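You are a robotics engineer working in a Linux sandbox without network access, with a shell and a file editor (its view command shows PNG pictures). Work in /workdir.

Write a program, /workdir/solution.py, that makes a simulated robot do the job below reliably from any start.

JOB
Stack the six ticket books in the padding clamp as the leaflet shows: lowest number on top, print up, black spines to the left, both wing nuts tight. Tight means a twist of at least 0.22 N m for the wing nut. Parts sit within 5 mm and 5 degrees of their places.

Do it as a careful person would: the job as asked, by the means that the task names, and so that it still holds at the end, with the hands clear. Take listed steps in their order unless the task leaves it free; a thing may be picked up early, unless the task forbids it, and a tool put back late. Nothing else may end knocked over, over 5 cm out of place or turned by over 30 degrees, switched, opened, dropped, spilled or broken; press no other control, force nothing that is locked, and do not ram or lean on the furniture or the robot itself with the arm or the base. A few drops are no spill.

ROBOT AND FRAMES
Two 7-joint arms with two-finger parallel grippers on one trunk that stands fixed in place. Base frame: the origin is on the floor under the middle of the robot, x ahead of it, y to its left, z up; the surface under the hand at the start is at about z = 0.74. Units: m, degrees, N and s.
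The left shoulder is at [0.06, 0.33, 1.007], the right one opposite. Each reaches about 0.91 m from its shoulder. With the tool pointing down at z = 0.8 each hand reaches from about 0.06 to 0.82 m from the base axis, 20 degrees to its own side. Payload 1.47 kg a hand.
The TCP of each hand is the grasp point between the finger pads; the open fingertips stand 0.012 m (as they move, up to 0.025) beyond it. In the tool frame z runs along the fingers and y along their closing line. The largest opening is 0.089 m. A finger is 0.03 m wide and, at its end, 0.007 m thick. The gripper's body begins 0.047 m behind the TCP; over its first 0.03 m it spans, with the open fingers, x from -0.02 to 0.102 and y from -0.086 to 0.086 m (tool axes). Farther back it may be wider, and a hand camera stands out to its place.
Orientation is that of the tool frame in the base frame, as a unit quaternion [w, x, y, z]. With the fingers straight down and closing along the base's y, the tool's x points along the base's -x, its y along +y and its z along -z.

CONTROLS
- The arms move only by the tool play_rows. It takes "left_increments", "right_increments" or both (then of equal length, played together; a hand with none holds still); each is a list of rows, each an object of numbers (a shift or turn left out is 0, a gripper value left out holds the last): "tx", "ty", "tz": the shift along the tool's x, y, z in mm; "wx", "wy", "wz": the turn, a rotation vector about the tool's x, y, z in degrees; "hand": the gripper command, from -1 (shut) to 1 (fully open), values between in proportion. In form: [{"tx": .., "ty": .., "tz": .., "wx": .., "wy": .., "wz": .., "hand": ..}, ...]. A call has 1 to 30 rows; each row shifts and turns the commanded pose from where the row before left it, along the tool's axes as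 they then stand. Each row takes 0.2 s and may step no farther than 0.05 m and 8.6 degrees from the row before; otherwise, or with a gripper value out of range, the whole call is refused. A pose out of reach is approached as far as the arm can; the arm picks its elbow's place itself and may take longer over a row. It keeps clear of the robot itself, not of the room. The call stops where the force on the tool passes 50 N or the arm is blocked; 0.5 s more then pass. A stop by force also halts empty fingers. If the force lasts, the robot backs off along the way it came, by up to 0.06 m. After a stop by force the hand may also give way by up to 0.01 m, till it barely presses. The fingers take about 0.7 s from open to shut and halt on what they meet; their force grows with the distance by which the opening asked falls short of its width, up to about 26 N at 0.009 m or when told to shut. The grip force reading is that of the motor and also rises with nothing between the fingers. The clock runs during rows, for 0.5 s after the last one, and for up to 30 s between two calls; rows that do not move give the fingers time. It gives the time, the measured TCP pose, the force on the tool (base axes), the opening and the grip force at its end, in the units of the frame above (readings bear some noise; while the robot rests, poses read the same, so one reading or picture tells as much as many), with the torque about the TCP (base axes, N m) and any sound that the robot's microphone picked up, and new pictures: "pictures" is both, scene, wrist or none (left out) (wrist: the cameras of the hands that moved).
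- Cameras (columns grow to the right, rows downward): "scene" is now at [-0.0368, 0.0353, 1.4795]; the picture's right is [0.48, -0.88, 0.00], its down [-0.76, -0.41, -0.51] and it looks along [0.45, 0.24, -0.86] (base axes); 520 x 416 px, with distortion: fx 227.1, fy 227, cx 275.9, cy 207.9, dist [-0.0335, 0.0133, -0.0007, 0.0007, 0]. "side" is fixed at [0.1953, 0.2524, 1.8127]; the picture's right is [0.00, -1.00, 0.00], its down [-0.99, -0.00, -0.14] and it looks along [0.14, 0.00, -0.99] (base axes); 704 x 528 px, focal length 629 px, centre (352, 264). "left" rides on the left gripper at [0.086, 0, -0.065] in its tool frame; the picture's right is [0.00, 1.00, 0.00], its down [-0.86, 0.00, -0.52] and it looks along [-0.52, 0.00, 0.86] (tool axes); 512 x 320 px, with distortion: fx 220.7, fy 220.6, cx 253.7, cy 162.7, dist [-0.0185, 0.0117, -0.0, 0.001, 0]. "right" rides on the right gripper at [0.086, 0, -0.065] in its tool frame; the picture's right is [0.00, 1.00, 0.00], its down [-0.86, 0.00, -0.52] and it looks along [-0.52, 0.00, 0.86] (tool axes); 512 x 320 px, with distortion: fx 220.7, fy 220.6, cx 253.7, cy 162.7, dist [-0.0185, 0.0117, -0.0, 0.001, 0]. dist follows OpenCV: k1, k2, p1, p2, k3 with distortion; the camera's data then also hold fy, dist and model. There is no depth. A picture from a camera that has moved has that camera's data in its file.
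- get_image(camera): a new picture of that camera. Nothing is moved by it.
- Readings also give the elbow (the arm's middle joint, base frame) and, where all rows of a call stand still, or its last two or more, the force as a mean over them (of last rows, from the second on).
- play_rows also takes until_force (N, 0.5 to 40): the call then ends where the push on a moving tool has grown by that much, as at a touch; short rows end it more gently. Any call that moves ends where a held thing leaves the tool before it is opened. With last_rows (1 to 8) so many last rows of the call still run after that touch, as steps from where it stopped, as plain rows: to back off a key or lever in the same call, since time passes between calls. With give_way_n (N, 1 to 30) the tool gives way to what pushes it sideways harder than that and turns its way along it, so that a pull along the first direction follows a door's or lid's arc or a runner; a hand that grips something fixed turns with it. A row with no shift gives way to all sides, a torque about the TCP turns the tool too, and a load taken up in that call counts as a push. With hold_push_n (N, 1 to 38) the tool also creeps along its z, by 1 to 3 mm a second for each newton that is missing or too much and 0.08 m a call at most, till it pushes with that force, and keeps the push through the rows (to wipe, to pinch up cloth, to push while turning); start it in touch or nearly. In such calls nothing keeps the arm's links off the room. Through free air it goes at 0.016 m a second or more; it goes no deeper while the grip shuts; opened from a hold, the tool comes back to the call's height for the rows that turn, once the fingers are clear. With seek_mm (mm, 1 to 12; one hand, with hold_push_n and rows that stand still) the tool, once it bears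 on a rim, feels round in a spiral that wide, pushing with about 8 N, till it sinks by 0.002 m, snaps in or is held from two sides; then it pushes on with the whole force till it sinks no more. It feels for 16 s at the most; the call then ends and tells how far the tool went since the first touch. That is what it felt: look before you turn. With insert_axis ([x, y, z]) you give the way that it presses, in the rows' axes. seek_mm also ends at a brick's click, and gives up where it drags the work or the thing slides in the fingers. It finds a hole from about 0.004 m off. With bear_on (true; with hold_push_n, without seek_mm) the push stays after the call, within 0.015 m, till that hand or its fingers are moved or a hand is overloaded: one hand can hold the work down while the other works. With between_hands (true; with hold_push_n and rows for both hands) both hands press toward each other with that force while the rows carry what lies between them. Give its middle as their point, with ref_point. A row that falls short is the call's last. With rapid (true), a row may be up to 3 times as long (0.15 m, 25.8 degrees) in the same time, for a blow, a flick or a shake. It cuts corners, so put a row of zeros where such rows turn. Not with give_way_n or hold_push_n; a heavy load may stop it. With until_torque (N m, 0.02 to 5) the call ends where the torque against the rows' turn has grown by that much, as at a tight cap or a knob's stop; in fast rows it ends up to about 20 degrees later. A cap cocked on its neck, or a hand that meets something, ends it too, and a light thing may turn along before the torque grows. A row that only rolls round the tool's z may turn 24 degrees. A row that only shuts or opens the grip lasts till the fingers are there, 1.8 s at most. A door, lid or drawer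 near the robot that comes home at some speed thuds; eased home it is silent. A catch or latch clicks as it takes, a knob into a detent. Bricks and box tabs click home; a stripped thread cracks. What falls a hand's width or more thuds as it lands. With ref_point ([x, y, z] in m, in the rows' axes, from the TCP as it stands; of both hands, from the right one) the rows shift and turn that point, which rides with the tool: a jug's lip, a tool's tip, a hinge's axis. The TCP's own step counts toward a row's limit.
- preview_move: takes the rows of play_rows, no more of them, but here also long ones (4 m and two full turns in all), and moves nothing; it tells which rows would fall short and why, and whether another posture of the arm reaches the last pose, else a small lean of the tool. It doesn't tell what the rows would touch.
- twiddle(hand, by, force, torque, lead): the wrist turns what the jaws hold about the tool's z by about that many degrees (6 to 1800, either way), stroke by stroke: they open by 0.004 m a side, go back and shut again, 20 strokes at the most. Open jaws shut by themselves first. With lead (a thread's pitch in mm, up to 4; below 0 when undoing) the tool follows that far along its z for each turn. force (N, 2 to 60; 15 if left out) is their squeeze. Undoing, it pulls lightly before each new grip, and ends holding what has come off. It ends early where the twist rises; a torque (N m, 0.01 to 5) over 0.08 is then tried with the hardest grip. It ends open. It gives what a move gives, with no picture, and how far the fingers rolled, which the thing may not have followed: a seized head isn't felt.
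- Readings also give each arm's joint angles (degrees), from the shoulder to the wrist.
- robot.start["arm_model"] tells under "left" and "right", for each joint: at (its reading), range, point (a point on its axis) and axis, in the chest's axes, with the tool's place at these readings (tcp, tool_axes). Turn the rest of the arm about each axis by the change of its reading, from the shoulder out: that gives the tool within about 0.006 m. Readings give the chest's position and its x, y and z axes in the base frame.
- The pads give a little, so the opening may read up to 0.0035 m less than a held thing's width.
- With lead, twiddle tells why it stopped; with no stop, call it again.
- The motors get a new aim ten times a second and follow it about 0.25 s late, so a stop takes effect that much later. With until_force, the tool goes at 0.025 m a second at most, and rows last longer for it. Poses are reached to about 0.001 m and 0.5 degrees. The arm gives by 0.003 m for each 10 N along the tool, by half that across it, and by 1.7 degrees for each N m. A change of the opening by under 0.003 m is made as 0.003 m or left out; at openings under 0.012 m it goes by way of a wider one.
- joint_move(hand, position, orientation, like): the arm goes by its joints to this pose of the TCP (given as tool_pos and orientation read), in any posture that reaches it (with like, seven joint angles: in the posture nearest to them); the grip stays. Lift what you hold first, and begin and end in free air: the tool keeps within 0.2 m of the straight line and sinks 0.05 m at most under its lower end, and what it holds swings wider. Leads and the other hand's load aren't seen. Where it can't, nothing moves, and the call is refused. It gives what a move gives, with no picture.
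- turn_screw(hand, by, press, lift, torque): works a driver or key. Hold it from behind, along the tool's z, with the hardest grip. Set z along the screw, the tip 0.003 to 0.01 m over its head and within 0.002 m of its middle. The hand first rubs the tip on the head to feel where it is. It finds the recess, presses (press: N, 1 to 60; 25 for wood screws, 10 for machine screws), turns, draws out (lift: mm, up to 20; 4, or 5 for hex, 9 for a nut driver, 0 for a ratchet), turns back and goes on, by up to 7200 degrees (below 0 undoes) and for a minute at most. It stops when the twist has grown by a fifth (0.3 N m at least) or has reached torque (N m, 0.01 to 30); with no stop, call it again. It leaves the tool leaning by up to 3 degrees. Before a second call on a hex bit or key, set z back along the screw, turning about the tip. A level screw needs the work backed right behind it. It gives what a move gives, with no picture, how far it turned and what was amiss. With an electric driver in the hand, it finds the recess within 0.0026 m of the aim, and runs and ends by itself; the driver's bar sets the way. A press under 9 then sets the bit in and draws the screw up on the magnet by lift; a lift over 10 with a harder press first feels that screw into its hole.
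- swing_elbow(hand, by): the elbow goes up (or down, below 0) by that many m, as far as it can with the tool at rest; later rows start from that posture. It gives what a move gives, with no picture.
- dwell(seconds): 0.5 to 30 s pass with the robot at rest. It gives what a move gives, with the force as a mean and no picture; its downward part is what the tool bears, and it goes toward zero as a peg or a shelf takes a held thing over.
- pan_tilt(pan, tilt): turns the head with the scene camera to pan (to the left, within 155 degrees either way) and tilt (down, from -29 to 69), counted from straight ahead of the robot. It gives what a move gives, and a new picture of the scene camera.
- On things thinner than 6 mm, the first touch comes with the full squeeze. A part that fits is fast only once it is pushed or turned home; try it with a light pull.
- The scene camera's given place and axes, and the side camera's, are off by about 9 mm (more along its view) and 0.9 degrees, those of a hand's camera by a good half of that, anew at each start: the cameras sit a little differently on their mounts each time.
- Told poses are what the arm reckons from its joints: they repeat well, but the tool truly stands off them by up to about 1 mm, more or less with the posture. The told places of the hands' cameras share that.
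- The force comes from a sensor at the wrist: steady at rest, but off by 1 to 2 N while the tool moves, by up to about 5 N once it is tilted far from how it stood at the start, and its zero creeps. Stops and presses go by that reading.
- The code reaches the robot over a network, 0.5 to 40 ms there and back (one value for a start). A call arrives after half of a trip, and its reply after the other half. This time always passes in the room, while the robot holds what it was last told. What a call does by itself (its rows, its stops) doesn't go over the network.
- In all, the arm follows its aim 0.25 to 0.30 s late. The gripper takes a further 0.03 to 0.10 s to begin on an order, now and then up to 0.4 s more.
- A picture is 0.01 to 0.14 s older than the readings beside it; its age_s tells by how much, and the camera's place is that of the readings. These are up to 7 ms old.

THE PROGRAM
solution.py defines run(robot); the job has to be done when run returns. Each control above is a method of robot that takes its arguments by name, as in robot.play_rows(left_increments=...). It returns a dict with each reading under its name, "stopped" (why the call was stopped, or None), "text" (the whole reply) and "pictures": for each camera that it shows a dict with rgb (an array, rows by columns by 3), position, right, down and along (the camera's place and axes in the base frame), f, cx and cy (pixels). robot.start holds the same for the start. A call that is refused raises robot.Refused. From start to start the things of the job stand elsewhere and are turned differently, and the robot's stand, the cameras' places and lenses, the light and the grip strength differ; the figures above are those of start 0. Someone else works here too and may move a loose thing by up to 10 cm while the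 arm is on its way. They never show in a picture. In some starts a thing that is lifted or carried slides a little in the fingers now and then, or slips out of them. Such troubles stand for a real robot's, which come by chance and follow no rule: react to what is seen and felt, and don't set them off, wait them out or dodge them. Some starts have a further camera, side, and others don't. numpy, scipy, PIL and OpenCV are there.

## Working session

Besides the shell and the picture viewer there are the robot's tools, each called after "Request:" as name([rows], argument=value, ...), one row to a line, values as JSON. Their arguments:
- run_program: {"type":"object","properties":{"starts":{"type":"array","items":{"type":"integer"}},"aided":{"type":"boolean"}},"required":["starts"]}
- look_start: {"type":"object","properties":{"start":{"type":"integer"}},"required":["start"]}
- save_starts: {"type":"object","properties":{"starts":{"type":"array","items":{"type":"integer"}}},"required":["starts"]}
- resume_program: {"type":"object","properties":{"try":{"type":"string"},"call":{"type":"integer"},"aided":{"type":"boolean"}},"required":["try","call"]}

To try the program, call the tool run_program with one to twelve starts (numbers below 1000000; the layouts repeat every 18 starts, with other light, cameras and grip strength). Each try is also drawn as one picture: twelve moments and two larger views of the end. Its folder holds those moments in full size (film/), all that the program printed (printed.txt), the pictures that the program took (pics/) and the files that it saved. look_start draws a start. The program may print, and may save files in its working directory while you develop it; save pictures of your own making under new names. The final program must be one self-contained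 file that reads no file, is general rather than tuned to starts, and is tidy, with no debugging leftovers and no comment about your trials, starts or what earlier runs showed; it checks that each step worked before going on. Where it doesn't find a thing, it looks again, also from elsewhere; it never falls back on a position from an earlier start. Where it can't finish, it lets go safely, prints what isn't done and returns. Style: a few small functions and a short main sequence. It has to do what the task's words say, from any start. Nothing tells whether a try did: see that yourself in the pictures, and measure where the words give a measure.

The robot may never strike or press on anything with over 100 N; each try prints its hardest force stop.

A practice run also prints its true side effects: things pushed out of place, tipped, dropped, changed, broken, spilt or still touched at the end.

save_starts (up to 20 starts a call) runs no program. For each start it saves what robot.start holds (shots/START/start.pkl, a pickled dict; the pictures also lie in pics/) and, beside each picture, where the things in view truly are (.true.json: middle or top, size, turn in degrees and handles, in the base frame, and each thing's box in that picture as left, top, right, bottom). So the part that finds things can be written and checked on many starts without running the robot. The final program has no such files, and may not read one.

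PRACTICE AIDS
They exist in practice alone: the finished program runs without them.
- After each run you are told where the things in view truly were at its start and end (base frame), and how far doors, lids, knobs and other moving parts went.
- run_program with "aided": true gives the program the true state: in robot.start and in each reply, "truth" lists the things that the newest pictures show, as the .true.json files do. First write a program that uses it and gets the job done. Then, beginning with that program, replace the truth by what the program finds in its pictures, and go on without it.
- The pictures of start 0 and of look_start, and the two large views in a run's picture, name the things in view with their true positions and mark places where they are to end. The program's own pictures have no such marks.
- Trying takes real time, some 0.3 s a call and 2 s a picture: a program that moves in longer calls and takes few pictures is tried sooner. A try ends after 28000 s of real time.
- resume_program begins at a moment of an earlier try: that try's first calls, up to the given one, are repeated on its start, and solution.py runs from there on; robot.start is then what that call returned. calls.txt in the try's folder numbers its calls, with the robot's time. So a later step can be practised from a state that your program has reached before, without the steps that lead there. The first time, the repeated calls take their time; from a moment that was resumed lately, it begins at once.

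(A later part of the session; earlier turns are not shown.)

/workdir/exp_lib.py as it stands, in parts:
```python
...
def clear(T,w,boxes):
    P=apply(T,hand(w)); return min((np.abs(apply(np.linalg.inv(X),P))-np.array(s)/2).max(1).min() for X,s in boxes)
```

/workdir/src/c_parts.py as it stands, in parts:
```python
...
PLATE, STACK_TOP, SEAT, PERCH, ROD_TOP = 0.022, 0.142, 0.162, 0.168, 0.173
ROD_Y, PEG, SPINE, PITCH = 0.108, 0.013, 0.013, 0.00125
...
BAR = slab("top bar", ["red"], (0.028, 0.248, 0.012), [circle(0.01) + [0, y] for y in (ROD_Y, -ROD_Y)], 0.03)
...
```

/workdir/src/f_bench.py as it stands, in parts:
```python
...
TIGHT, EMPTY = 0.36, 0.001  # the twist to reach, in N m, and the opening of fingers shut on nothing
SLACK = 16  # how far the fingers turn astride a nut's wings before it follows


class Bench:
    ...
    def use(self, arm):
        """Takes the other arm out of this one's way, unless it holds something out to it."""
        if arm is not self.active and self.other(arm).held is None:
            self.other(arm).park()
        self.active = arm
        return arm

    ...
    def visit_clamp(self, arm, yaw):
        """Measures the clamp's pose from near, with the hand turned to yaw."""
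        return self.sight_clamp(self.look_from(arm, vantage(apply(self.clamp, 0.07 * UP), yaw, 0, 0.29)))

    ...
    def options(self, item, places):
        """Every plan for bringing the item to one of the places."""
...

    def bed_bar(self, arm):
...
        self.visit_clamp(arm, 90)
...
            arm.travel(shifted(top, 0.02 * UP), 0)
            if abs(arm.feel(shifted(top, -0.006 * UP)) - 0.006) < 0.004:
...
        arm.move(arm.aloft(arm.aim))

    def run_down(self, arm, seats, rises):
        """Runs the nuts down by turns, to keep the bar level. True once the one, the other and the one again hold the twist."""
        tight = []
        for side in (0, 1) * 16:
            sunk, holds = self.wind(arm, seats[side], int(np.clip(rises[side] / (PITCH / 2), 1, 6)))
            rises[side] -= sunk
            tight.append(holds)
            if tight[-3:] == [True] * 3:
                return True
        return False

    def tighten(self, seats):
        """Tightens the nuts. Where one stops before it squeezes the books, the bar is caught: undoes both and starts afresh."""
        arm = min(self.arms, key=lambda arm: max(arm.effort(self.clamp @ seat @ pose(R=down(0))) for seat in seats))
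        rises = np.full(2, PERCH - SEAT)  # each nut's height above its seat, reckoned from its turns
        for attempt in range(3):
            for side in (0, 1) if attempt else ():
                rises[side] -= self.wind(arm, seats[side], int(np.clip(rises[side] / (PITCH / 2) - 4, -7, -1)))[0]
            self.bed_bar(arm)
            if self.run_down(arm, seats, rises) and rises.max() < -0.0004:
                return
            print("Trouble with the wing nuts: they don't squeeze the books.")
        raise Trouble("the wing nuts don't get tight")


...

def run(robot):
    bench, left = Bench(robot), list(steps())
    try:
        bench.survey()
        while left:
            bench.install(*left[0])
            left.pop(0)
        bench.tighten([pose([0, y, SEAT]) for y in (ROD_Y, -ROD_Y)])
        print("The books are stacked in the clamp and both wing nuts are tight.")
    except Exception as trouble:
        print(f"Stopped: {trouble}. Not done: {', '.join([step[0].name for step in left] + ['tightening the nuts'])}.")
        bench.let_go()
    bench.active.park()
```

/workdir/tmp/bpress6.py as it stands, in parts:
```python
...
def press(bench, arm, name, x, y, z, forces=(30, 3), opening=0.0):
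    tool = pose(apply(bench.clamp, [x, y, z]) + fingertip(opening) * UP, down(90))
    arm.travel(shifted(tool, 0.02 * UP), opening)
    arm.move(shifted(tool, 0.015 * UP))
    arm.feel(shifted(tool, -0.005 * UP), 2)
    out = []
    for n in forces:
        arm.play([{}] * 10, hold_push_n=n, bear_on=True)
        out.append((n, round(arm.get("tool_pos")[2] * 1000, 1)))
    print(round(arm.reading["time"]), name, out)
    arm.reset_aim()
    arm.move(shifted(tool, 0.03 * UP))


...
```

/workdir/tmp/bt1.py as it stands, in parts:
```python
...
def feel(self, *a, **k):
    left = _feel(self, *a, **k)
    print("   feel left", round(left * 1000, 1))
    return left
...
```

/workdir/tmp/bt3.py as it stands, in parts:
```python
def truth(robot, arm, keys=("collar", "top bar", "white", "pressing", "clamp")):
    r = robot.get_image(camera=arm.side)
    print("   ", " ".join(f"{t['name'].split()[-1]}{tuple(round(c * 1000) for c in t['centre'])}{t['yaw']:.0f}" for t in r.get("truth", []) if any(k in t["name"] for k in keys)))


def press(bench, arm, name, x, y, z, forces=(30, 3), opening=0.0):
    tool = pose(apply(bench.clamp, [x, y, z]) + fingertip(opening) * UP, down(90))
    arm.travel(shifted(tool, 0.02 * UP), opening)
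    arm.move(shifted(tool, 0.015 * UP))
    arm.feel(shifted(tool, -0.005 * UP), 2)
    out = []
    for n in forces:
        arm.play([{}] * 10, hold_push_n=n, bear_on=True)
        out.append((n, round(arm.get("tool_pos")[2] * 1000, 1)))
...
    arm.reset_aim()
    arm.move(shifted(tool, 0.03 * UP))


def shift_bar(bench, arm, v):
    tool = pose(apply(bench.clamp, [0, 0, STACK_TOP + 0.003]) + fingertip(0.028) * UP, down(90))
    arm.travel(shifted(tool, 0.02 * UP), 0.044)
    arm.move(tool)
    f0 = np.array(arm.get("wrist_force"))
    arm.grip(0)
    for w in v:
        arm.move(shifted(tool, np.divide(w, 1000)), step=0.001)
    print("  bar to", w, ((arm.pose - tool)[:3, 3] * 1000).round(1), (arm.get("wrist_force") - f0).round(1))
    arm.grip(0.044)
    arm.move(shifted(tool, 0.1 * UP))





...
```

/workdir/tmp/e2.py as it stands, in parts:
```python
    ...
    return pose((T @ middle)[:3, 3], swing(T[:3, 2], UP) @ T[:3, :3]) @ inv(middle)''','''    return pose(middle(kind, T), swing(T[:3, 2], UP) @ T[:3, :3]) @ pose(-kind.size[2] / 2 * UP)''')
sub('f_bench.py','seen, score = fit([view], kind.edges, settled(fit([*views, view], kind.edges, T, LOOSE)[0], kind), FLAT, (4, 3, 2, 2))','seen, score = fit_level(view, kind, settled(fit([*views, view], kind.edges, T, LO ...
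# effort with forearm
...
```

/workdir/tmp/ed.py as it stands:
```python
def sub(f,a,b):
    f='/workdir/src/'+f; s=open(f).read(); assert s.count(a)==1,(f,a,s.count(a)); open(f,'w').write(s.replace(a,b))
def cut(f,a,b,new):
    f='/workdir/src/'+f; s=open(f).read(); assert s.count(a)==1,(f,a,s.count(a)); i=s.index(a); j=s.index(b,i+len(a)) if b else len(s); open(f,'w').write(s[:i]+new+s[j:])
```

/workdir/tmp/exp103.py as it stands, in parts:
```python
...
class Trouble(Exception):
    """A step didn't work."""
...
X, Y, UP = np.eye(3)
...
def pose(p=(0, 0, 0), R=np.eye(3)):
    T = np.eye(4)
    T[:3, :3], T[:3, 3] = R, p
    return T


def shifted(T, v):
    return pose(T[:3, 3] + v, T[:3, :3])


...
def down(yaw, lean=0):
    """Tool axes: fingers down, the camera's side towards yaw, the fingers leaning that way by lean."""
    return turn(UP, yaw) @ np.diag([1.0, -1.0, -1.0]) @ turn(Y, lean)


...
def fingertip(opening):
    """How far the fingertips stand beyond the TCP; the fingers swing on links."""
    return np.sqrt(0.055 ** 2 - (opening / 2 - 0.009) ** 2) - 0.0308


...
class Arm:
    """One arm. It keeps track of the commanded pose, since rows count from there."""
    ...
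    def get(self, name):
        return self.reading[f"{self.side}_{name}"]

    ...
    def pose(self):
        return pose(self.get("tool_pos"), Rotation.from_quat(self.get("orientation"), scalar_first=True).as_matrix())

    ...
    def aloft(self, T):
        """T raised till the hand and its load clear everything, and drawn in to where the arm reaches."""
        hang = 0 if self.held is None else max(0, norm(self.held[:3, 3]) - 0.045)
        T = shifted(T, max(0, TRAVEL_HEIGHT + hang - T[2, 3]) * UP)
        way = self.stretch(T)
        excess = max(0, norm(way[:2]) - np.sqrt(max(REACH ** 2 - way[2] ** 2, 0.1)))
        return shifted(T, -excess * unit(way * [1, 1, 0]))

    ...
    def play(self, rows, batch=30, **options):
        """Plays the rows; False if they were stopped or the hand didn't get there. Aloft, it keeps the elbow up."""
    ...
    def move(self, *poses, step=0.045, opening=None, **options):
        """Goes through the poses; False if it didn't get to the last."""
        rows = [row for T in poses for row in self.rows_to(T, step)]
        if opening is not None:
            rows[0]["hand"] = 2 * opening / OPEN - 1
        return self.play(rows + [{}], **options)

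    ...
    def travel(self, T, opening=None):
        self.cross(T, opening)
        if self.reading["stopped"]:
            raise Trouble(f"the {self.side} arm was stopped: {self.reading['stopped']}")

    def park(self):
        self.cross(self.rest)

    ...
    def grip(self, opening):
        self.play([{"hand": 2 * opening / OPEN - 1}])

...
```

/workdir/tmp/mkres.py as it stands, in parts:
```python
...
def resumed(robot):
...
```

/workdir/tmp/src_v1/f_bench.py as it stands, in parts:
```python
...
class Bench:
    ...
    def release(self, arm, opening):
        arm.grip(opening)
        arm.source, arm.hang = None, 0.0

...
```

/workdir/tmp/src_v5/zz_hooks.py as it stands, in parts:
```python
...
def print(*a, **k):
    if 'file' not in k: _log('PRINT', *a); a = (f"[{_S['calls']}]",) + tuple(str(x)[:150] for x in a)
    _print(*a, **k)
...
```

```bash
cd /workdir
cd tmp && cat > e1.py <<'EOF'
from ed import *
cut('f_bench.py','    def bed_bar(self, arm):','    def run_down(','''    def bed_bar(self, arm):
        """Rubs each end of the bar aslant with the fingertips, so that it rests on the board and not on a rod's shoulder."""
        self.visit_clamp(arm, 90)
        for y in (0.06, -0.06):
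            top = self.clamp @ pose([0, y, STACK_TOP + BAR.size[2] + fingertip(0)], down(90))
            arm.travel(shifted(top, 0.02 * UP), 0)
            if abs(arm.feel(shifted(top, -0.006 * UP)) - 0.006) < 0.004:
                arm.play([{"tx": way, "ty": way} for way in (0, 1, -1, -1, 1) for _ in range(4)], hold_push_n=8)
        arm.move(arm.aloft(arm.aim))

''')
EOF
python e1.py; cd .. && python - <<'EOF'
a=open('tmp/bpress6.py').read(); a=a[:a.index('def run(robot)')]
a=a.replace('''        print("  bar to", w, ((arm.pose - tool)[:3, 3] * 1000).round(1), (arm.get("wrist_force") - f0).round(1))''','''    print("  bar to", w, ((arm.pose - tool)[:3, 3] * 1000).round(1), (arm.get("wrist_force") - f0).round(1))''')
a=a.replace('''print(round(arm.reading["time"]), name, out)''','''print("    ", name, round(out[1][1] - out[0][1], 1), out[1][1], end="")''')
s=a+'''

def run(robot):
    bench = resumed(robot)
    bench.barred = True
    arm = bench.use(bench.arms[0])
    def ends(forces=(12, 3)):
        for y in (0.062, -0.062):
            press(bench, arm, "A" if y > 0 else "B", 0, y, STACK_TOP + 0.012, forces)
        print()
    bench.bed_bar(arm)
    ends()
    for w in ((3, 0), (3, 3), (-3, 3), (-3, -3), (3, -3), (0, 3), (0, -3), (3, 0), (-3, 0)):
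        bench.visit_clamp(arm, 90)
        truth(robot, arm)
        shift_bar(bench, arm, [(0, 0, 3), (*w, 3), (*w, -1)])
        ends()
        bench.bed_bar(arm)
        ends()
    bench.active.park()
'''
open('tmp/bt3.py','w').write(s)
EOF
python tmp/mkres.py 063_start125 tmp/bt3.py
```

```text
1295 lines
 calib left [ 2.3   1.36 -7.04] (418.8 90.0 752.0 y0.2 t0.0) 0.81
 calib right [ 8.49 -7.54 -9.57] (417.7 90.6 752.0 y0.0 t0.0) 0.79
(464.0 90.1 740.0 y0.2 t0.0) 0.8191154248017422
```

Request:
resume_program(try="063_start125", call=589, aided=true)

```text
start 125: the program ran to its end; ended at 1856 s after 423 calls; force stops 0; side effects: none; picture: runs/065_start125/film.png
truly, at the start (base frame, m): corner guide middle [0.573, -0.102, 0.819], turned -90.0 degrees; corner guide middle [0.573, -0.172, 0.819], turned -90.0 degrees; orange ticket book middle [0.303, 0.262, 0.759], turned -95.0 degrees; blue ticket book middle [0.423, -0.132, 0.76], turned 82.0 degrees; green ticket book middle [0.501, 0.33, 0.76], turned -90.0 degrees; pink ticket book middle [0.393, 0.312, 0.76], turned -101.0 degrees; yellow ticket book middle [0.344, -0.15, 0.76], turned -90.0 degrees; white ticket book middle [0.58, 0.33, 0.76], turned -90.0 degrees; pressing board middle [0.501, -0.15, 0.758], turned -90.0 degrees; pressing board middle [0.52, 0.09, 0.758], turned -90.0 degrees; top bar middle [0.581, 0.09, 0.758], turned -90.0 degrees; steel collar middle [0.497, 0.475, 0.756], turned -173.0 degrees; steel collar middle [0.451, -0.294, 0.756], turned -87.0 degrees; wing nut middle [0.368, 0.502, 0.749], turned -11.0 degrees; wing nut middle [0.385, -0.321, 0.748], turned 6.0 degrees; padding clamp base middle [0.417, 0.09, 0.839], turned -90.0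 degrees
truly, at the end (base frame, m): corner guide middle [0.44, 0.155, 0.824], turned 0.0 degrees; corner guide middle [0.44, 0.024, 0.824], turned -90.0 degrees; orange ticket book middle [0.416, 0.089, 0.794], turned -88.0 degrees; blue ticket book middle [0.418, 0.089, 0.81], turned -89.0 degrees; green ticket book middle [0.418, 0.089, 0.826], turned -90.0 degrees; pink ticket book middle [0.419, 0.088, 0.842], turned -90.0 degrees; yellow ticket book middle [0.419, 0.089, 0.858], turned -90.0 degrees; white ticket book middle [0.42, 0.089, 0.874], turned -90.0 degrees; pressing board middle [0.416, 0.089, 0.78], turned -88.0 degrees; pressing board middle [0.42, 0.087, 0.888], turned -90.0 degrees; top bar middle [0.419, 0.089, 0.9], turned 90.0 degrees; steel collar middle [0.419, 0.197, 0.91], turned -180.0 degrees; steel collar middle [0.419, -0.019, 0.91], turned -140.0 degrees; wing nut middle [0.419, 0.197, 0.93], turned -120.0 degrees; wing nut middle [0.419, -0.019, 0.93], turned 116.0 degrees; letter tray middle [0.03, 0.842, 0.892], turned 0.0 degrees
 89, 900)90 collar(417, 198, 910)180 collar(418, -18, 910)-139 base(417, 90, 839)-90
  bar to (3, 0, -1) [ 0.6 -0.4  0.4] [-10.    2.3   4.3]
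     A 0.0 930.7     B 0.1 930.4
     A 0.1 931.2     B 0.0 930.6
    book(417, 90, 874)-90 board(415, 90, 780)-88 board(416, 89, 888)-90 bar(418, 89, 900)90 collar(418, 197, 910)180 collar(418, -18, 910)-139 base(417, 90, 839)-90
  bar to (3, 3, -1) [1.6 2.2 1. ] [-10.1  -0.1   4.4]
     A 0.1 930.9     B 0.7 930.2
     A 0.7 929.9     B 0.7 930.0
    book(417, 89, 874)-90 board(415, 90, 780)-88 board(416, 88, 888)-90 bar(418, 89, 900)90 collar(418, 197, 910)-180 collar(418, -18, 910)-140 base(418, 90, 839)-90
  bar to (-3, 3, -1) [-1.7  1.4  0.6] [ 2.2 -5.1 -0.2]
     A 0.7 929.8     B 0.7 930.2
     A 0.6 929.9     B 0.6 930.1
    book(418, 89, 874)-90 board(415, 90, 780)-88 board(418, 87, 888)-90 bar(418, 89, 900)90 collar(418, 198, 910)180 collar(418, -18, 910)-139 base(418, 90, 839)-90
  bar to (-3, -3, -1) [-1.6 -0.5  0.1] [-0.5  7.7  2.3]
     A 0.0 931.1     B 0.1 931.3
     A 0.6 930.1     B 0.8 930.4
    book(419, 89, 874)-90 board(415, 89, 780)-88 board(418, 88, 888)-89 bar(418, 90, 900)90 collar(418, 198, 910)-180 collar(418, -18, 910)-139 base(418, 90, 839)-90
  bar to (3, -3, -1) [ 1.9 -0.8  1.1] [-10.9  10.1   5.1]
     A 0.0 930.9     B 0.0 931.1
     A 0.6 930.0     B 0.9 930.3
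    book(418, 90, 874)-90 board(416, 89, 780)-88 board(418, 88, 888)-90 bar(419, 89, 900)90 collar(418, 197, 910)-180 collar(419, -18, 910)-140 base(418, 90, 839)-90
  bar to (0, 3, -1) [-0.6  1.7  0.7] [-0.3 -3.3 -0.8]
     A 0.1 931.1     B 0.1 931.3
     A 0.8 930.1     B 0.6 930.2
    book(419, 89, 874)-90 board(416, 89, 780)-88 board(418, 87, 888)-90 bar(419, 89, 900)90 collar(418, 197, 910)-180 collar(418, -19, 910)-140 base(418, 89, 839)-90
  bar to (0, -3, -1) [ 0.3 -0.1  0.8] [-5.8  8.9  2.7]
     A 0.0 931.0     B 0.1 931.1
     A 0.1 931.1     B 0.0 931.2
    book(419, 89, 874)-90 board(416, 89, 780)-88 board(418, 88, 888)-90 bar(419, 88, 900)90 collar(419, 197, 910)-180 collar(419, -19, 910)-140 base(418, 89, 839)-90
  bar to (3, 0, -1) [1.3 0.  0.1] [-9.5  1.4  2.8]
     A 0.1 931.1     B 0.1 931.1
     A 0.1 931.4     B 0.1 931.1
    book(419, 89, 874)-90 board(416, 89, 780)-88 board(418, 87, 888)-90 bar(419, 88, 900)90 collar(419, 197, 910)-180 collar(419, -19, 910)-140 base(419, 89, 839)-90
  bar to (-3, 0, -1) [-2.1 -0.1  0.5] [ 3.2 -0.2 -1.4]
     A 0.5 930.0     B 0.6 930.0
     A 0.5 929.9     B 0.5 930.3
```

```bash
cd /workdir && cat $(ls -d runs/*_start125 | tail -1)/printed.txt
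```

```text
     A 0.6 929.9     B 0.7 929.4
    book(417, 90, 874)-90 board(415, 90, 780)-88 board(416, 89, 888)-90 bar(418, 89, 900)90 collar(417, 198, 910)180 collar(418, -18, 910)-139 base(417, 90, 839)-90
  bar to (3, 0, -1) [ 0.6 -0.4  0.4] [-10.    2.3   4.3]
     A 0.0 930.7     B 0.1 930.4
     A 0.1 931.2     B 0.0 930.6
    book(417, 90, 874)-90 board(415, 90, 780)-88 board(416, 89, 888)-90 bar(418, 89, 900)90 collar(418, 197, 910)180 collar(418, -18, 910)-139 base(417, 90, 839)-90
  bar to (3, 3, -1) [1.6 2.2 1. ] [-10.1  -0.1   4.4]
     A 0.1 930.9     B 0.7 930.2
     A 0.7 929.9     B 0.7 930.0
    book(417, 89, 874)-90 board(415, 90, 780)-88 board(416, 88, 888)-90 bar(418, 89, 900)90 collar(418, 197, 910)-180 collar(418, -18, 910)-140 base(418, 90, 839)-90
  bar to (-3, 3, -1) [-1.7  1.4  0.6] [ 2.2 -5.1 -0.2]
     A 0.7 929.8     B 0.7 930.2
     A 0.6 929.9     B 0.6 930.1
    book(418, 89, 874)-90 board(415, 90, 780)-88 board(418, 87, 888)-90 bar(418, 89, 900)90 collar(418, 198, 910)180 collar(418, -18, 910)-139 base(418, 90, 839)-90
  bar to (-3, -3, -1) [-1.6 -0.5  0.1] [-0.5  7.7  2.3]
     A 0.0 931.1     B 0.1 931.3
     A 0.6 930.1     B 0.8 930.4
    book(419, 89, 874)-90 board(415, 89, 780)-88 board(418, 88, 888)-89 bar(418, 90, 900)90 collar(418, 198, 910)-180 collar(418, -18, 910)-139 base(418, 90, 839)-90
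  bar to (3, -3, -1) [ 1.9 -0.8  1.1] [-10.9  10.1   5.1]
     A 0.0 930.9     B 0.0 931.1
     A 0.6 930.0     B 0.9 930.3
    book(418, 90, 874)-90 board(416, 89, 780)-88 board(418, 88, 888)-90 bar(419, 89, 900)90 collar(418, 197, 910)-180 collar(419, -18, 910)-140 base(418, 90, 839)-90
  bar to (0, 3, -1) [-0.6  1.7  0.7] [-0.3 -3.3 -0.8]
     A 0.1 931.1     B 0.1 931.3
     A 0.8 930.1     B 0.6 930.2
    book(419, 89, 874)-90 board(416, 89, 780)-88 board(418, 87, 888)-90 bar(419, 89, 900)90 collar(418, 197, 910)-180 collar(418, -19, 910)-140 base(418, 89, 839)-90
  bar to (0, -3, -1) [ 0.3 -0.1  0.8] [-5.8  8.9  2.7]
     A 0.0 931.0     B 0.1 931.1
     A 0.1 931.1     B 0.0 931.2
    book(419, 89, 874)-90 board(416, 89, 780)-88 board(418, 88, 888)-90 bar(419, 88, 900)90 collar(419, 197, 910)-180 collar(419, -19, 910)-140 base(418, 89, 839)-90
  bar to (3, 0, -1) [1.3 0.  0.1] [-9.5  1.4  2.8]
     A 0.1 931.1     B 0.1 931.1
     A 0.1 931.4     B 0.1 931.1
    book(419, 89, 874)-90 board(416, 89, 780)-88 board(418, 87, 888)-90 bar(419, 88, 900)90 collar(419, 197, 910)-180 collar(419, -19, 910)-140 base(419, 89, 839)-90
  bar to (-3, 0, -1) [-2.1 -0.1  0.5] [ 3.2 -0.2 -1.4]
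     A 0.5 930.0     B 0.6 930.0
     A 0.5 929.9     B 0.5 930.3
```

```bash
cd /workdir
cd tmp && cat > e1.py <<'EOF'
from ed import *
cut('f_bench.py','    def bed_bar(self, arm):','    def run_down(','''    def bed_bar(self, arm):
        """Works the bar to and fro under a light push, so that it rests on the board and not on the rods' shoulders."""
        self.visit_clamp(arm, 90)
        tool = self.clamp @ pose((STACK_TOP + 0.003 + fingertip(BAR.size[0])) * UP, down(90))
        arm.travel(shifted(tool, 0.02 * UP), 0.044)
        arm.feel(tool)
        arm.grip(0)
        if arm.opening > EMPTY:
            arm.play([{"tx": way, "ty": way} for way in (0, 0.7, -0.7, -0.7, 0.7) for _ in range(5)], hold_push_n=6)
        arm.grip(0.044)
        arm.move(arm.aloft(tool))

''')
EOF
python e1.py; cd .. && sed -i 's/for w in ((3, 0), (3, 3).*/for w in ((3, 0), (3, 3), (-3, -3), (3, -3), (0, 3), (0, -3), (3, 0), (-4, 0), (-4, 3), (2, 0)):/' tmp/bt3.py && python tmp/mkres.py 063_start125 tmp/bt3.py
```

```text
1297 lines
 calib left [ 2.3   1.36 -7.04] (418.8 90.0 752.0 y0.2 t0.0) 0.81
 calib right [ 8.49 -7.54 -9.57] (417.7 90.6 752.0 y0.0 t0.0) 0.79
(464.0 90.1 740.0 y0.2 t0.0) 0.8191154248017422
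```

Request:
resume_program(try="063_start125", call=589, aided=true)

```text
start 125: the program ran to its end; ended at 1873 s after 456 calls; force stops 0; side effects: none; picture: runs/066_start125/film.png
truly, at the start (base frame, m): corner guide middle [0.573, -0.102, 0.819], turned -90.0 degrees; corner guide middle [0.573, -0.172, 0.819], turned -90.0 degrees; orange ticket book middle [0.303, 0.262, 0.759], turned -95.0 degrees; blue ticket book middle [0.423, -0.132, 0.76], turned 82.0 degrees; green ticket book middle [0.501, 0.33, 0.76], turned -90.0 degrees; pink ticket book middle [0.393, 0.312, 0.76], turned -101.0 degrees; yellow ticket book middle [0.344, -0.15, 0.76], turned -90.0 degrees; white ticket book middle [0.58, 0.33, 0.76], turned -90.0 degrees; pressing board middle [0.501, -0.15, 0.758], turned -90.0 degrees; pressing board middle [0.52, 0.09, 0.758], turned -90.0 degrees; top bar middle [0.581, 0.09, 0.758], turned -90.0 degrees; steel collar middle [0.497, 0.475, 0.756], turned -173.0 degrees; steel collar middle [0.451, -0.294, 0.756], turned -87.0 degrees; wing nut middle [0.368, 0.502, 0.749], turned -11.0 degrees; wing nut middle [0.385, -0.321, 0.748], turned 6.0 degrees; padding clamp base middle [0.417, 0.09, 0.839], turned -90.0 degrees
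truly, at the end (base frame, m): corner guide middle [0.44, 0.154, 0.823], turned 0.0 degrees; corner guide middle [0.44, 0.023, 0.824], turned -90.0 degrees; orange ticket book middle [0.417, 0.089, 0.794], turned -88.0 degrees; blue ticket book middle [0.418, 0.089, 0.81], turned -89.0 degrees; green ticket book middle [0.418, 0.088, 0.826], turned -90.0 degrees; pink ticket book middle [0.419, 0.088, 0.842], turned -90.0 degrees; yellow ticket book middle [0.419, 0.089, 0.858], turned -90.0 degrees; white ticket book middle [0.42, 0.088, 0.874], turned -90.0 degrees; pressing board middle [0.417, 0.089, 0.78], turned -88.0 degrees; pressing board middle [0.419, 0.087, 0.888], turned -90.0 degrees; top bar middle [0.42, 0.088, 0.9], turned 90.0 degrees; steel collar middle [0.42, 0.196, 0.91], turned 180.0 degrees; steel collar middle [0.42, -0.02, 0.91], turned -136.0 degrees; wing nut middle [0.419, 0.197, 0.93], turned -120.0 degrees; wing nut middle [0.419, -0.019, 0.93], turned 116.0 degrees
 bar(418, 89, 900)90 collar(417, 197, 910)-180 collar(418, -18, 910)-139 base(417, 90, 839)-90
  bar to (3, 3, -1) [0.7 1.7 0.1] [-9.7 -1.2  2. ]
     A 0.1 931.0     B 0.1 930.3
     A 0.6 930.0     B 0.7 929.7
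    book(418, 90, 874)-90 board(415, 90, 780)-88 board(417, 89, 888)-90 bar(418, 89, 900)90 collar(418, 198, 910)180 collar(418, -18, 910)-139 base(418, 90, 839)-90
  bar to (-3, -3, -1) [-1.4 -0.5  0.8] [ 0.4 11.1  4.1]
     A 0.0 931.1     B 0.0 931.1
     A 0.1 931.1     B 0.0 931.1
    book(418, 90, 874)-90 board(416, 89, 780)-88 board(417, 89, 888)-90 bar(419, 89, 900)90 collar(418, 197, 910)180 collar(419, -19, 910)-139 base(418, 90, 839)-90
  bar to (3, -3, -1) [3.5 0.  0.9] [-11.2  15.3   7.9]
     A 0.1 931.0     B 0.1 931.2
     A 0.0 930.8     B 0.0 930.9
    book(418, 90, 874)-90 board(416, 89, 780)-88 board(418, 88, 888)-90 bar(419, 88, 900)90 collar(418, 197, 910)-180 collar(419, -19, 910)-139 base(418, 89, 839)-90
  bar to (0, 3, -1) [-0.2  1.7  0. ] [-0.6 -2.4  1.9]
     A 0.6 929.9     B 1.0 930.3
     A 0.6 929.8     B 0.7 930.0
    book(418, 89, 874)-90 board(416, 89, 780)-88 board(418, 87, 888)-90 bar(419, 89, 900)90 collar(418, 197, 910)-180 collar(419, -19, 910)-141 base(418, 89, 839)-90
  bar to (0, -3, -1) [ 0.3 -0.4  0.5] [-4.1 10.5  4. ]
     A 0.0 930.8     B 0.0 930.9
     A 0.0 930.8     B 0.1 931.0
    book(418, 89, 874)-90 board(416, 89, 780)-88 board(418, 87, 888)-90 bar(419, 88, 900)90 collar(418, 196, 910)-180 collar(419, -19, 910)-141 base(418, 89, 839)-90
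  bar to (3, 0, -1) [1.1 0.  0.3] [-9.9  3.7  3.3]
     A 0.0 930.7     B 0.0 931.0
     A 0.0 930.9     B 0.1 931.0
    book(419, 89, 874)-90 board(416, 89, 780)-88 board(418, 87, 888)-90 bar(419, 88, 900)90 collar(419, 196, 910)-180 collar(419, -20, 910)-141 base(419, 89, 839)-90
  bar to (-4, 0, -1) [-2.2  0.3  1. ] [ 4.9  3.3 -0.4]
     A 0.0 930.8     B 0.1 931.2
     A 0.1 931.1     B 0.1 931.0
    book(419, 89, 874)-90 board(417, 89, 780)-88 board(418, 87, 888)-90 bar(419, 88, 900)90 collar(418, 197, 910)-180 collar(419, -19, 910)-141 base(419, 89, 839)-90
  bar to (-4, 3, -1) [-1.5  2.1  2.9] [ 7.3 -2.2  0.5]
     A 0.6 929.8     B 0.7 930.1
     A 0.9 930.1     B 1.0 930.2
    book(420, 88, 874)-90 board(417, 89, 780)-88 board(419, 86, 888)-90 bar(419, 88, 900)90 collar(419, 197, 910)180 collar(419, -20, 910)-136 base(419, 89, 839)-90
  bar to (2, 0, -1) [ 1.1 -0.4  0.2] [-8.8  0.8  1. ]
     A 0.1 931.0     B 0.0 931.1
     A 0.1 930.9     B 0.0 931.2
```

```bash
cd /workdir && cat $(ls -d runs/*_start125 | tail -1)/printed.txt
```

```text
     A 0.6 929.8     B 0.1 930.4
    book(417, 90, 874)-90 board(415, 90, 780)-88 board(416, 89, 888)-90 bar(418, 89, 900)90 collar(418, 198, 909)180 collar(418, -18, 910)-139 base(417, 90, 839)-90
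  bar to (3, 0, -1) [0.8 0.1 0.6] [-9.   5.2  3.9]
     A 0.0 930.6     B 0.1 930.6
     A 0.1 930.8     B 0.1 930.4
    book(417, 90, 874)-90 board(415, 90, 780)-88 board(416, 89, 888)-89 bar(418, 89, 900)90 collar(417, 197, 910)-180 collar(418, -18, 910)-139 base(417, 90, 839)-90
  bar to (3, 3, -1) [0.7 1.7 0.1] [-9.7 -1.2  2. ]
     A 0.1 931.0     B 0.1 930.3
     A 0.6 930.0     B 0.7 929.7
    book(418, 90, 874)-90 board(415, 90, 780)-88 board(417, 89, 888)-90 bar(418, 89, 900)90 collar(418, 198, 910)180 collar(418, -18, 910)-139 base(418, 90, 839)-90
  bar to (-3, -3, -1) [-1.4 -0.5  0.8] [ 0.4 11.1  4.1]
     A 0.0 931.1     B 0.0 931.1
     A 0.1 931.1     B 0.0 931.1
    book(418, 90, 874)-90 board(416, 89, 780)-88 board(417, 89, 888)-90 bar(419, 89, 900)90 collar(418, 197, 910)180 collar(419, -19, 910)-139 base(418, 90, 839)-90
  bar to (3, -3, -1) [3.5 0.  0.9] [-11.2  15.3   7.9]
     A 0.1 931.0     B 0.1 931.2
     A 0.0 930.8     B 0.0 930.9
    book(418, 90, 874)-90 board(416, 89, 780)-88 board(418, 88, 888)-90 bar(419, 88, 900)90 collar(418, 197, 910)-180 collar(419, -19, 910)-139 base(418, 89, 839)-90
  bar to (0, 3, -1) [-0.2  1.7  0. ] [-0.6 -2.4  1.9]
     A 0.6 929.9     B 1.0 930.3
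     A 0.6 929.8     B 0.7 930.0
    book(418, 89, 874)-90 board(416, 89, 780)-88 board(418, 87, 888)-90 bar(419, 89, 900)90 collar(418, 197, 910)-180 collar(419, -19, 910)-141 base(418, 89, 839)-90
  bar to (0, -3, -1) [ 0.3 -0.4  0.5] [-4.1 10.5  4. ]
     A 0.0 930.8     B 0.0 930.9
     A 0.0 930.8     B 0.1 931.0
    book(418, 89, 874)-90 board(416, 89, 780)-88 board(418, 87, 888)-90 bar(419, 88, 900)90 collar(418, 196, 910)-180 collar(419, -19, 910)-141 base(418, 89, 839)-90
  bar to (3, 0, -1) [1.1 0.  0.3] [-9.9  3.7  3.3]
     A 0.0 930.7     B 0.0 931.0
     A 0.0 930.9     B 0.1 931.0
    book(419, 89, 874)-90 board(416, 89, 780)-88 board(418, 87, 888)-90 bar(419, 88, 900)90 collar(419, 196, 910)-180 collar(419, -20, 910)-141 base(419, 89, 839)-90
  bar to (-4, 0, -1) [-2.2  0.3  1. ] [ 4.9  3.3 -0.4]
     A 0.0 930.8     B 0.1 931.2
     A 0.1 931.1     B 0.1 931.0
    book(419, 89, 874)-90 board(417, 89, 780)-88 board(418, 87, 888)-90 bar(419, 88, 900)90 collar(418, 197, 910)-180 collar(419, -19, 910)-141 base(419, 89, 839)-90
  bar to (-4, 3, -1) [-1.5  2.1  2.9] [ 7.3 -2.2  0.5]
     A 0.6 929.8     B 0.7 930.1
     A 0.9 930.1     B 1.0 930.2
    book(420, 88, 874)-90 board(417, 89, 780)-88 board(419, 86, 888)-90 bar(419, 88, 900)90 collar(419, 197, 910)180 collar(419, -20, 910)-136 base(419, 89, 839)-90
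  bar to (2, 0, -1) [ 1.1 -0.4  0.2] [-8.8  0.8  1. ]
     A 0.1 931.0     B 0.0 931.1
     A 0.1 930.9     B 0.0 931.2
```

```bash
cd /workdir
cd tmp && cat > e1.py <<'EOF'
from ed import *
cut('f_bench.py','    def bed_bar(self, arm):','    def run_down(','''    def bed_bar(self, arm):
        """Pressed to a rod, the bar may hang on its shoulder: lifts it a little, yields to the rods and lets it settle."""
        self.visit_clamp(arm, 90)
        tool = self.clamp @ pose((STACK_TOP + 0.003 + fingertip(BAR.size[0])) * UP, down(90))
        arm.travel(shifted(tool, 0.02 * UP), 0.044)
        arm.feel(tool)
        zero = arm.get("wrist_force")
        arm.grip(0)
        arm.move(shifted(tool, 0.003 * UP))
        for _ in range(5):
            arm.move(shifted(arm.aim, np.subtract(arm.get("wrist_force"), zero) * [0.0004, 0.0004, 0]))
        arm.grip(0.044)
        arm.move(arm.aloft(tool))

''')
sub('f_bench.py','(PITCH / 2) - 4, -7, -1)','(PITCH / 2) - 5, -8, -1)')
EOF
python e1.py; cd .. && python - <<'EOF'
s=open('tmp/bt3.py').read()
s=s.replace('def run(robot):','''LOG = []
_grip = Arm.grip
def grip(self, opening):
    if opening == 0:
        LOG[:] = [np.array(self.get("wrist_force")), self.pose]
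    elif LOG:
        print("      release at", ((self.pose - LOG[1])[:3, 3] * 1000).round(1), (self.get("wrist_force") - LOG[0]).round(1))
    _grip(self, opening)
Arm.grip = grip


def run(robot):''')
open('tmp/bt4.py','w').write(s)
EOF
python tmp/mkres.py 063_start125 tmp/bt4.py
```

```text
1299 lines
 calib left [ 2.3   1.36 -7.04] (418.8 90.0 752.0 y0.2 t0.0) 0.81
 calib right [ 8.49 -7.54 -9.57] (417.7 90.6 752.0 y0.0 t0.0) 0.79
(464.0 90.1 740.0 y0.2 t0.0) 0.8191154248017422
```

Request:
resume_program(try="063_start125", call=589, aided=true)

```text
start 125: the program ran to its end; ended at 1876 s after 511 calls; force stops 0; side effects: none; picture: runs/067_start125/film.png
truly, at the start (base frame, m): corner guide middle [0.573, -0.102, 0.819], turned -90.0 degrees; corner guide middle [0.573, -0.172, 0.819], turned -90.0 degrees; orange ticket book middle [0.303, 0.262, 0.759], turned -95.0 degrees; blue ticket book middle [0.423, -0.132, 0.76], turned 82.0 degrees; green ticket book middle [0.501, 0.33, 0.76], turned -90.0 degrees; pink ticket book middle [0.393, 0.312, 0.76], turned -101.0 degrees; yellow ticket book middle [0.344, -0.15, 0.76], turned -90.0 degrees; white ticket book middle [0.58, 0.33, 0.76], turned -90.0 degrees; pressing board middle [0.501, -0.15, 0.758], turned -90.0 degrees; pressing board middle [0.52, 0.09, 0.758], turned -90.0 degrees; top bar middle [0.581, 0.09, 0.758], turned -90.0 degrees; steel collar middle [0.497, 0.475, 0.756], turned -173.0 degrees; steel collar middle [0.451, -0.294, 0.756], turned -87.0 degrees; wing nut middle [0.368, 0.502, 0.749], turned -11.0 degrees; wing nut middle [0.385, -0.321, 0.748], turned 6.0 degrees; padding clamp base middle [0.417, 0.09, 0.839], turned -90.0 degrees
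truly, at the end (base frame, m): corner guide middle [0.44, 0.155, 0.824], turned 0.0 degrees; corner guide middle [0.44, 0.023, 0.824], turned -90.0 degrees; orange ticket book middle [0.416, 0.089, 0.794], turned -88.0 degrees; blue ticket book middle [0.418, 0.089, 0.81], turned -89.0 degrees; green ticket book middle [0.418, 0.088, 0.826], turned -90.0 degrees; pink ticket book middle [0.419, 0.087, 0.842], turned -90.0 degrees; yellow ticket book middle [0.419, 0.088, 0.858], turned -90.0 degrees; white ticket book middle [0.42, 0.088, 0.874], turned -90.0 degrees; pressing board middle [0.416, 0.089, 0.78], turned -88.0 degrees; pressing board middle [0.42, 0.086, 0.888], turned -90.0 degrees; top bar middle [0.419, 0.089, 0.9], turned 90.0 degrees; steel collar middle [0.419, 0.197, 0.91], turned -180.0 degrees; steel collar middle [0.419, -0.019, 0.91], turned -136.0 degrees; wing nut middle [0.419, 0.197, 0.93], turned -120.0 degrees; wing nut middle [0.419, -0.019, 0.93], turned 116.0 degrees
 13.6   7.2]
      release at [ 3.3 -0.6  1.7] [-11.5  13.6   7.2]
     A 0.1 930.9     B 0.1 931.3
      release at [-0.3  0.1  2.6] [-0.1 -0.2 -2.8]
     A 0.7 930.0     B 0.7 930.1
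    book(418, 90, 874)-90 board(416, 89, 780)-88 board(418, 88, 888)-90 bar(418, 89, 900)90 collar(418, 197, 910)-180 collar(418, -18, 910)-138 base(418, 90, 839)-90
  bar to (0, 3, -1) [0.3 1.9 0.6] [-1.4 -4.3 -0.4]
      release at [0.2 1.8 0.6] [-1.4 -4.3 -0.4]
     A 0.0 931.0     B 0.1 931.3
      release at [-0.5  0.1  3.1] [-0.1  0.1 -2.6]
     A 0.0 930.9     B 0.0 930.9
    book(419, 90, 874)-90 board(416, 89, 780)-88 board(418, 88, 888)-90 bar(419, 90, 900)90 collar(418, 198, 910)180 collar(418, -18, 910)-138 base(418, 90, 839)-90
  bar to (0, -3, -1) [-0.3 -2.1  0. ] [-1.9  2.7 -1.2]
      release at [-0.4 -1.8  0.3] [-1.9  2.7 -1.2]
     A 0.0 930.8     B 0.0 931.0
      release at [-1.5  0.3  2.3] [ 0.1  0.  -2.9]
     A 0.5 929.9     B 0.8 930.2
    book(419, 89, 874)-90 board(416, 89, 780)-88 board(418, 88, 888)-90 bar(419, 89, 900)90 collar(418, 197, 910)180 collar(418, -19, 910)-139 base(418, 89, 839)-90
  bar to (3, 0, -1) [ 0.8 -0.   0.6] [-9.4  1.5  3.3]
      release at [ 0.4 -0.2  0.5] [-9.4  1.5  3.3]
     A 0.0 930.8     B 0.0 931.0
      release at [-0.2  0.8  3. ] [ 0.3  0.3 -2.6]
     A 0.7 930.1     B 0.7 930.0
    book(419, 89, 874)-90 board(416, 89, 780)-88 board(418, 88, 888)-90 bar(419, 89, 900)90 collar(419, 197, 910)180 collar(418, -18, 910)-139 base(418, 89, 839)-90
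  bar to (-4, 0, -1) [-2.1 -0.   0.5] [ 5.   0.5 -0.7]
      release at [-2.2  0.2  0.9] [ 5.   0.5 -0.7]
     A 0.6 930.1     B 0.7 930.3
      release at [0.3 0.8 2.8] [ 0.  -0.2 -2.6]
     A 0.4 930.0     B 0.9 930.3
    book(420, 88, 874)-90 board(416, 89, 780)-88 board(419, 87, 888)-90 bar(419, 89, 900)90 collar(419, 197, 910)-180 collar(419, -19, 910)-139 base(418, 89, 839)-90
  bar to (-4, 3, -1) [-2.3  2.   1. ] [ 3.2 -1.3 -1.1]
      release at [-2.   1.6  1.4] [ 3.2 -1.3 -1.1]
     A 0.8 930.2     B 0.7 930.3
      release at [-1.   0.3  1.7] [ 0.3  0.2 -2.4]
     A 0.8 930.1     B 0.6 930.3
    book(421, 88, 874)-90 board(416, 89, 780)-88 board(421, 86, 888)-90 bar(419, 89, 900)90 collar(419, 197, 910)-180 collar(419, -19, 910)-135 base(418, 89, 839)-90
  bar to (2, 0, -1) [ 0.4 -0.1  0.8] [-8.9  1.   2.5]
      release at [-0.1  0.1  1.4] [-8.9  1.   2.5]
     A 0.7 930.1     B 0.7 930.2
      release at [0.9 0.4 3.1] [ 0.   0.1 -2.5]
     A 0.6 929.9     B 0.8 930.2
```

```bash
cd /workdir && cut -c1-150 $(ls -d runs/*_start125 | tail -1)/printed.txt
```

```text
      release at [-0.2  0.1  2.1] [-0.1  0.  -2.5]
     A 0.5 929.7     B 0.7 929.4
    book(417, 91, 874)-90 board(415, 90, 780)-88 board(416, 90, 888)-90 bar(418, 90, 900)90 collar(417, 198, 910)180 collar(417, -18, 910)-139 base(41
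  bar to (3, 0, -1) [ 1.1 -0.4  1.1] [-10.1   2.1   4.1]
      release at [1.1 0.1 1.1] [-10.1   2.1   4.1]
     A 0.7 929.8     B 0.8 929.7
      release at [ 0.3 -0.2  1.7] [-0.2  0.  -2.5]
     A 0.6 930.0     B 0.1 930.3
    book(417, 90, 874)-90 board(415, 90, 780)-88 board(416, 89, 888)-90 bar(418, 89, 900)90 collar(418, 198, 909)180 collar(418, -18, 910)-139 base(41
  bar to (3, 3, -1) [1.1 1.6 0.5] [-9.5 -1.2  2.4]
      release at [0.8 1.5 0.5] [-9.5 -1.2  2.4]
     A 0.0 930.9     B 0.0 930.4
      release at [ 0.4 -0.6  3.4] [ 0.2  0.  -2.6]
     A 0.7 930.1     B 0.9 930.2
    book(418, 90, 874)-90 board(415, 90, 780)-88 board(417, 88, 888)-90 bar(418, 89, 900)90 collar(418, 197, 910)-180 collar(418, -18, 910)-138 base(4
  bar to (-3, -3, -1) [-1.7 -0.5  1.1] [0.3 7.5 1.5]
      release at [-1.9 -0.3  1. ] [0.3 7.5 1.5]
     A 0.0 930.7     B 0.0 930.9
      release at [-0.5 -0.1  2.6] [ 0.  -0.2 -2.8]
     A 0.8 929.9     B 0.7 930.1
    book(418, 90, 874)-90 board(415, 90, 780)-88 board(417, 88, 888)-90 bar(418, 89, 900)90 collar(418, 198, 910)-180 collar(418, -18, 910)-138 base(4
  bar to (3, -3, -1) [ 3.2 -0.5  1.7] [-11.5  13.6   7.2]
      release at [ 3.3 -0.6  1.7] [-11.5  13.6   7.2]
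     A 0.1 930.9     B 0.1 931.3
      release at [-0.3  0.1  2.6] [-0.1 -0.2 -2.8]
     A 0.7 930.0     B 0.7 930.1
    book(418, 90, 874)-90 board(416, 89, 780)-88 board(418, 88, 888)-90 bar(418, 89, 900)90 collar(418, 197, 910)-180 collar(418, -18, 910)-138 base(4
  bar to (0, 3, -1) [0.3 1.9 0.6] [-1.4 -4.3 -0.4]
      release at [0.2 1.8 0.6] [-1.4 -4.3 -0.4]
     A 0.0 931.0     B 0.1 931.3
      release at [-0.5  0.1  3.1] [-0.1  0.1 -2.6]
     A 0.0 930.9     B 0.0 930.9
    book(419, 90, 874)-90 board(416, 89, 780)-88 board(418, 88, 888)-90 bar(419, 90, 900)90 collar(418, 198, 910)180 collar(418, -18, 910)-138 base(41
  bar to (0, -3, -1) [-0.3 -2.1  0. ] [-1.9  2.7 -1.2]
      release at [-0.4 -1.8  0.3] [-1.9  2.7 -1.2]
     A 0.0 930.8     B 0.0 931.0
      release at [-1.5  0.3  2.3] [ 0.1  0.  -2.9]
     A 0.5 929.9     B 0.8 930.2
    book(419, 89, 874)-90 board(416, 89, 780)-88 board(418, 88, 888)-90 bar(419, 89, 900)90 collar(418, 197, 910)180 collar(418, -19, 910)-139 base(41
  bar to (3, 0, -1) [ 0.8 -0.   0.6] [-9.4  1.5  3.3]
      release at [ 0.4 -0.2  0.5] [-9.4  1.5  3.3]
     A 0.0 930.8     B 0.0 931.0
      release at [-0.2  0.8  3. ] [ 0.3  0.3 -2.6]
     A 0.7 930.1     B 0.7 930.0
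    book(419, 89, 874)-90 board(416, 89, 780)-88 board(418, 88, 888)-90 bar(419, 89, 900)90 collar(419, 197, 910)180 collar(418, -18, 910)-139 base(41
  bar to (-4, 0, -1) [-2.1 -0.   0.5] [ 5.   0.5 -0.7]
      release at [-2.2  0.2  0.9] [ 5.   0.5 -0.7]
     A 0.6 930.1     B 0.7 930.3
      release at [0.3 0.8 2.8] [ 0.  -0.2 -2.6]
     A 0.4 930.0     B 0.9 930.3
    book(420, 88, 874)-90 board(416, 89, 780)-88 board(419, 87, 888)-90 bar(419, 89, 900)90 collar(419, 197, 910)-180 collar(419, -19, 910)-139 base(4
  bar to (-4, 3, -1) [-2.3  2.   1. ] [ 3.2 -1.3 -1.1]
      release at [-2.   1.6  1.4] [ 3.2 -1.3 -1.1]
     A 0.8 930.2     B 0.7 930.3
      release at [-1.   0.3  1.7] [ 0.3  0.2 -2.4]
     A 0.8 930.1     B 0.6 930.3
    book(421, 88, 874)-90 board(416, 89, 780)-88 board(421, 86, 888)-90 bar(419, 89, 900)90 collar(419, 197, 910)-180 collar(419, -19, 910)-135 base(4
  bar to (2, 0, -1) [ 0.4 -0.1  0.8] [-8.9  1.   2.5]
      release at [-0.1  0.1  1.4] [-8.9  1.   2.5]
     A 0.7 930.1     B 0.7 930.2
      release at [0.9 0.4 3.1] [ 0.   0.1 -2.5]
     A 0.6 929.9     B 0.8 930.2
```

```bash
cd /workdir
cd tmp && cat > e1.py <<'EOF'
from ed import *
cut('f_bench.py','    def bed_bar(self, arm):','    def run_down(','''    def bears(self, arm, y):
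        """Presses on the bar at y. True if it springs back, as it does on the books and doesn't on a rod's shoulder."""
        top, heights = self.clamp @ pose([0, y, STACK_TOP + BAR.size[2] + fingertip(0)], down(90)), []
        arm.travel(shifted(top, 0.02 * UP), 0)
        if arm.feel(shifted(top, -0.006 * UP), 2) < 0.002:
            raise Trouble("the bar is not on the stack")
        for force in (20, 3):
            arm.play([{}] * 10, hold_push_n=force, bear_on=True)
            heights.append(arm.pose[2, 3])
        arm.move(shifted(top, 0.02 * UP))
        return heights[1] - heights[0] > 0.0005

    def centre_bar(self, arm):
        """Lifts the bar a little, feels for the rods on both sides and lets it settle midway."""
        tool, stops = self.clamp @ pose((STACK_TOP + 0.003 + fingertip(BAR.size[0])) * UP, down(90)), []
        arm.travel(shifted(tool, 0.02 * UP), 0.044)
        arm.feel(tool)
        zero = arm.get("wrist_force")
        arm.grip(0)
        for side in (0.0035, -0.0035):
            arm.move(shifted(tool, 0.003 * UP), shifted(tool, [side, side, 0.003]))
            stops.append(arm.pose[:3, 3] + np.subtract(arm.get("wrist_force"), zero) * FLEX)
        for _ in range(3):
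            arm.move(pose(np.mean(stops, axis=0), tool[:3, :3]))
        arm.grip(0.044)

    def bed_bar(self, arm):
        """Sees to it that both ends of the bar bear on the stack."""
        for _ in range(8):
            self.visit_clamp(arm, 90)
            if all(self.bears(arm, y) for y in (0.06, -0.06)):
                return
            self.centre_bar(arm)

''')
sub('f_bench.py','''SLACK = 16  # how far the fingers turn astride a nut's wings before it follows
''','''SLACK = 16  # how far the fingers turn astride a nut's wings before it follows
FLEX = 0.0001  # how far the fingers bend for each newton
''')
EOF
python e1.py; cd .. && python - <<'EOF'
s=open('tmp/bt4.py').read()
s=s[:s.index('def run(robot):')]
s=s.replace('''    print("  bar to", w''','''    LOG.clear()
    print("  bar to", w''')
s+='''_play = Arm.play
def play(self, rows, **options):
    done = _play(self, rows, **options)
    if options.get("bear_on"):
        Z.append(self.pose[2, 3])
        if options["hold_push_n"] == 3:
            print(f"    spring {(Z[-1] - Z[-2]) * 1000:.1f}")
    return done
Arm.play = play
Z = []


def run(robot):
    bench = resumed(robot)
    bench.barred = True
    arm = bench.use(bench.arms[0])
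    bench.bed_bar(arm)
    for w in ((3, 0), (3, 3), (-3, -3), (3, -3), (0, 3), (0, -3), (3, 0), (2, -2), (2, 3), (0, -3), (0, 3)):
        shift_bar(bench, arm, [(0, 0, 3), (*w, 3), (*w, -1)])
        bench.bed_bar(arm)
    bench.visit_clamp(arm, 0)
    bench.active.park()
'''
open('tmp/bt5.py','w').write(s)
EOF
python tmp/mkres.py 063_start125 tmp/bt5.py
```

```text
1320 lines
 calib left [ 2.3   1.36 -7.04] (418.8 90.0 752.0 y0.2 t0.0) 0.81
 calib right [ 8.49 -7.54 -9.57] (417.7 90.6 752.0 y0.0 t0.0) 0.79
(464.0 90.1 740.0 y0.2 t0.0) 0.8191154248017422
```

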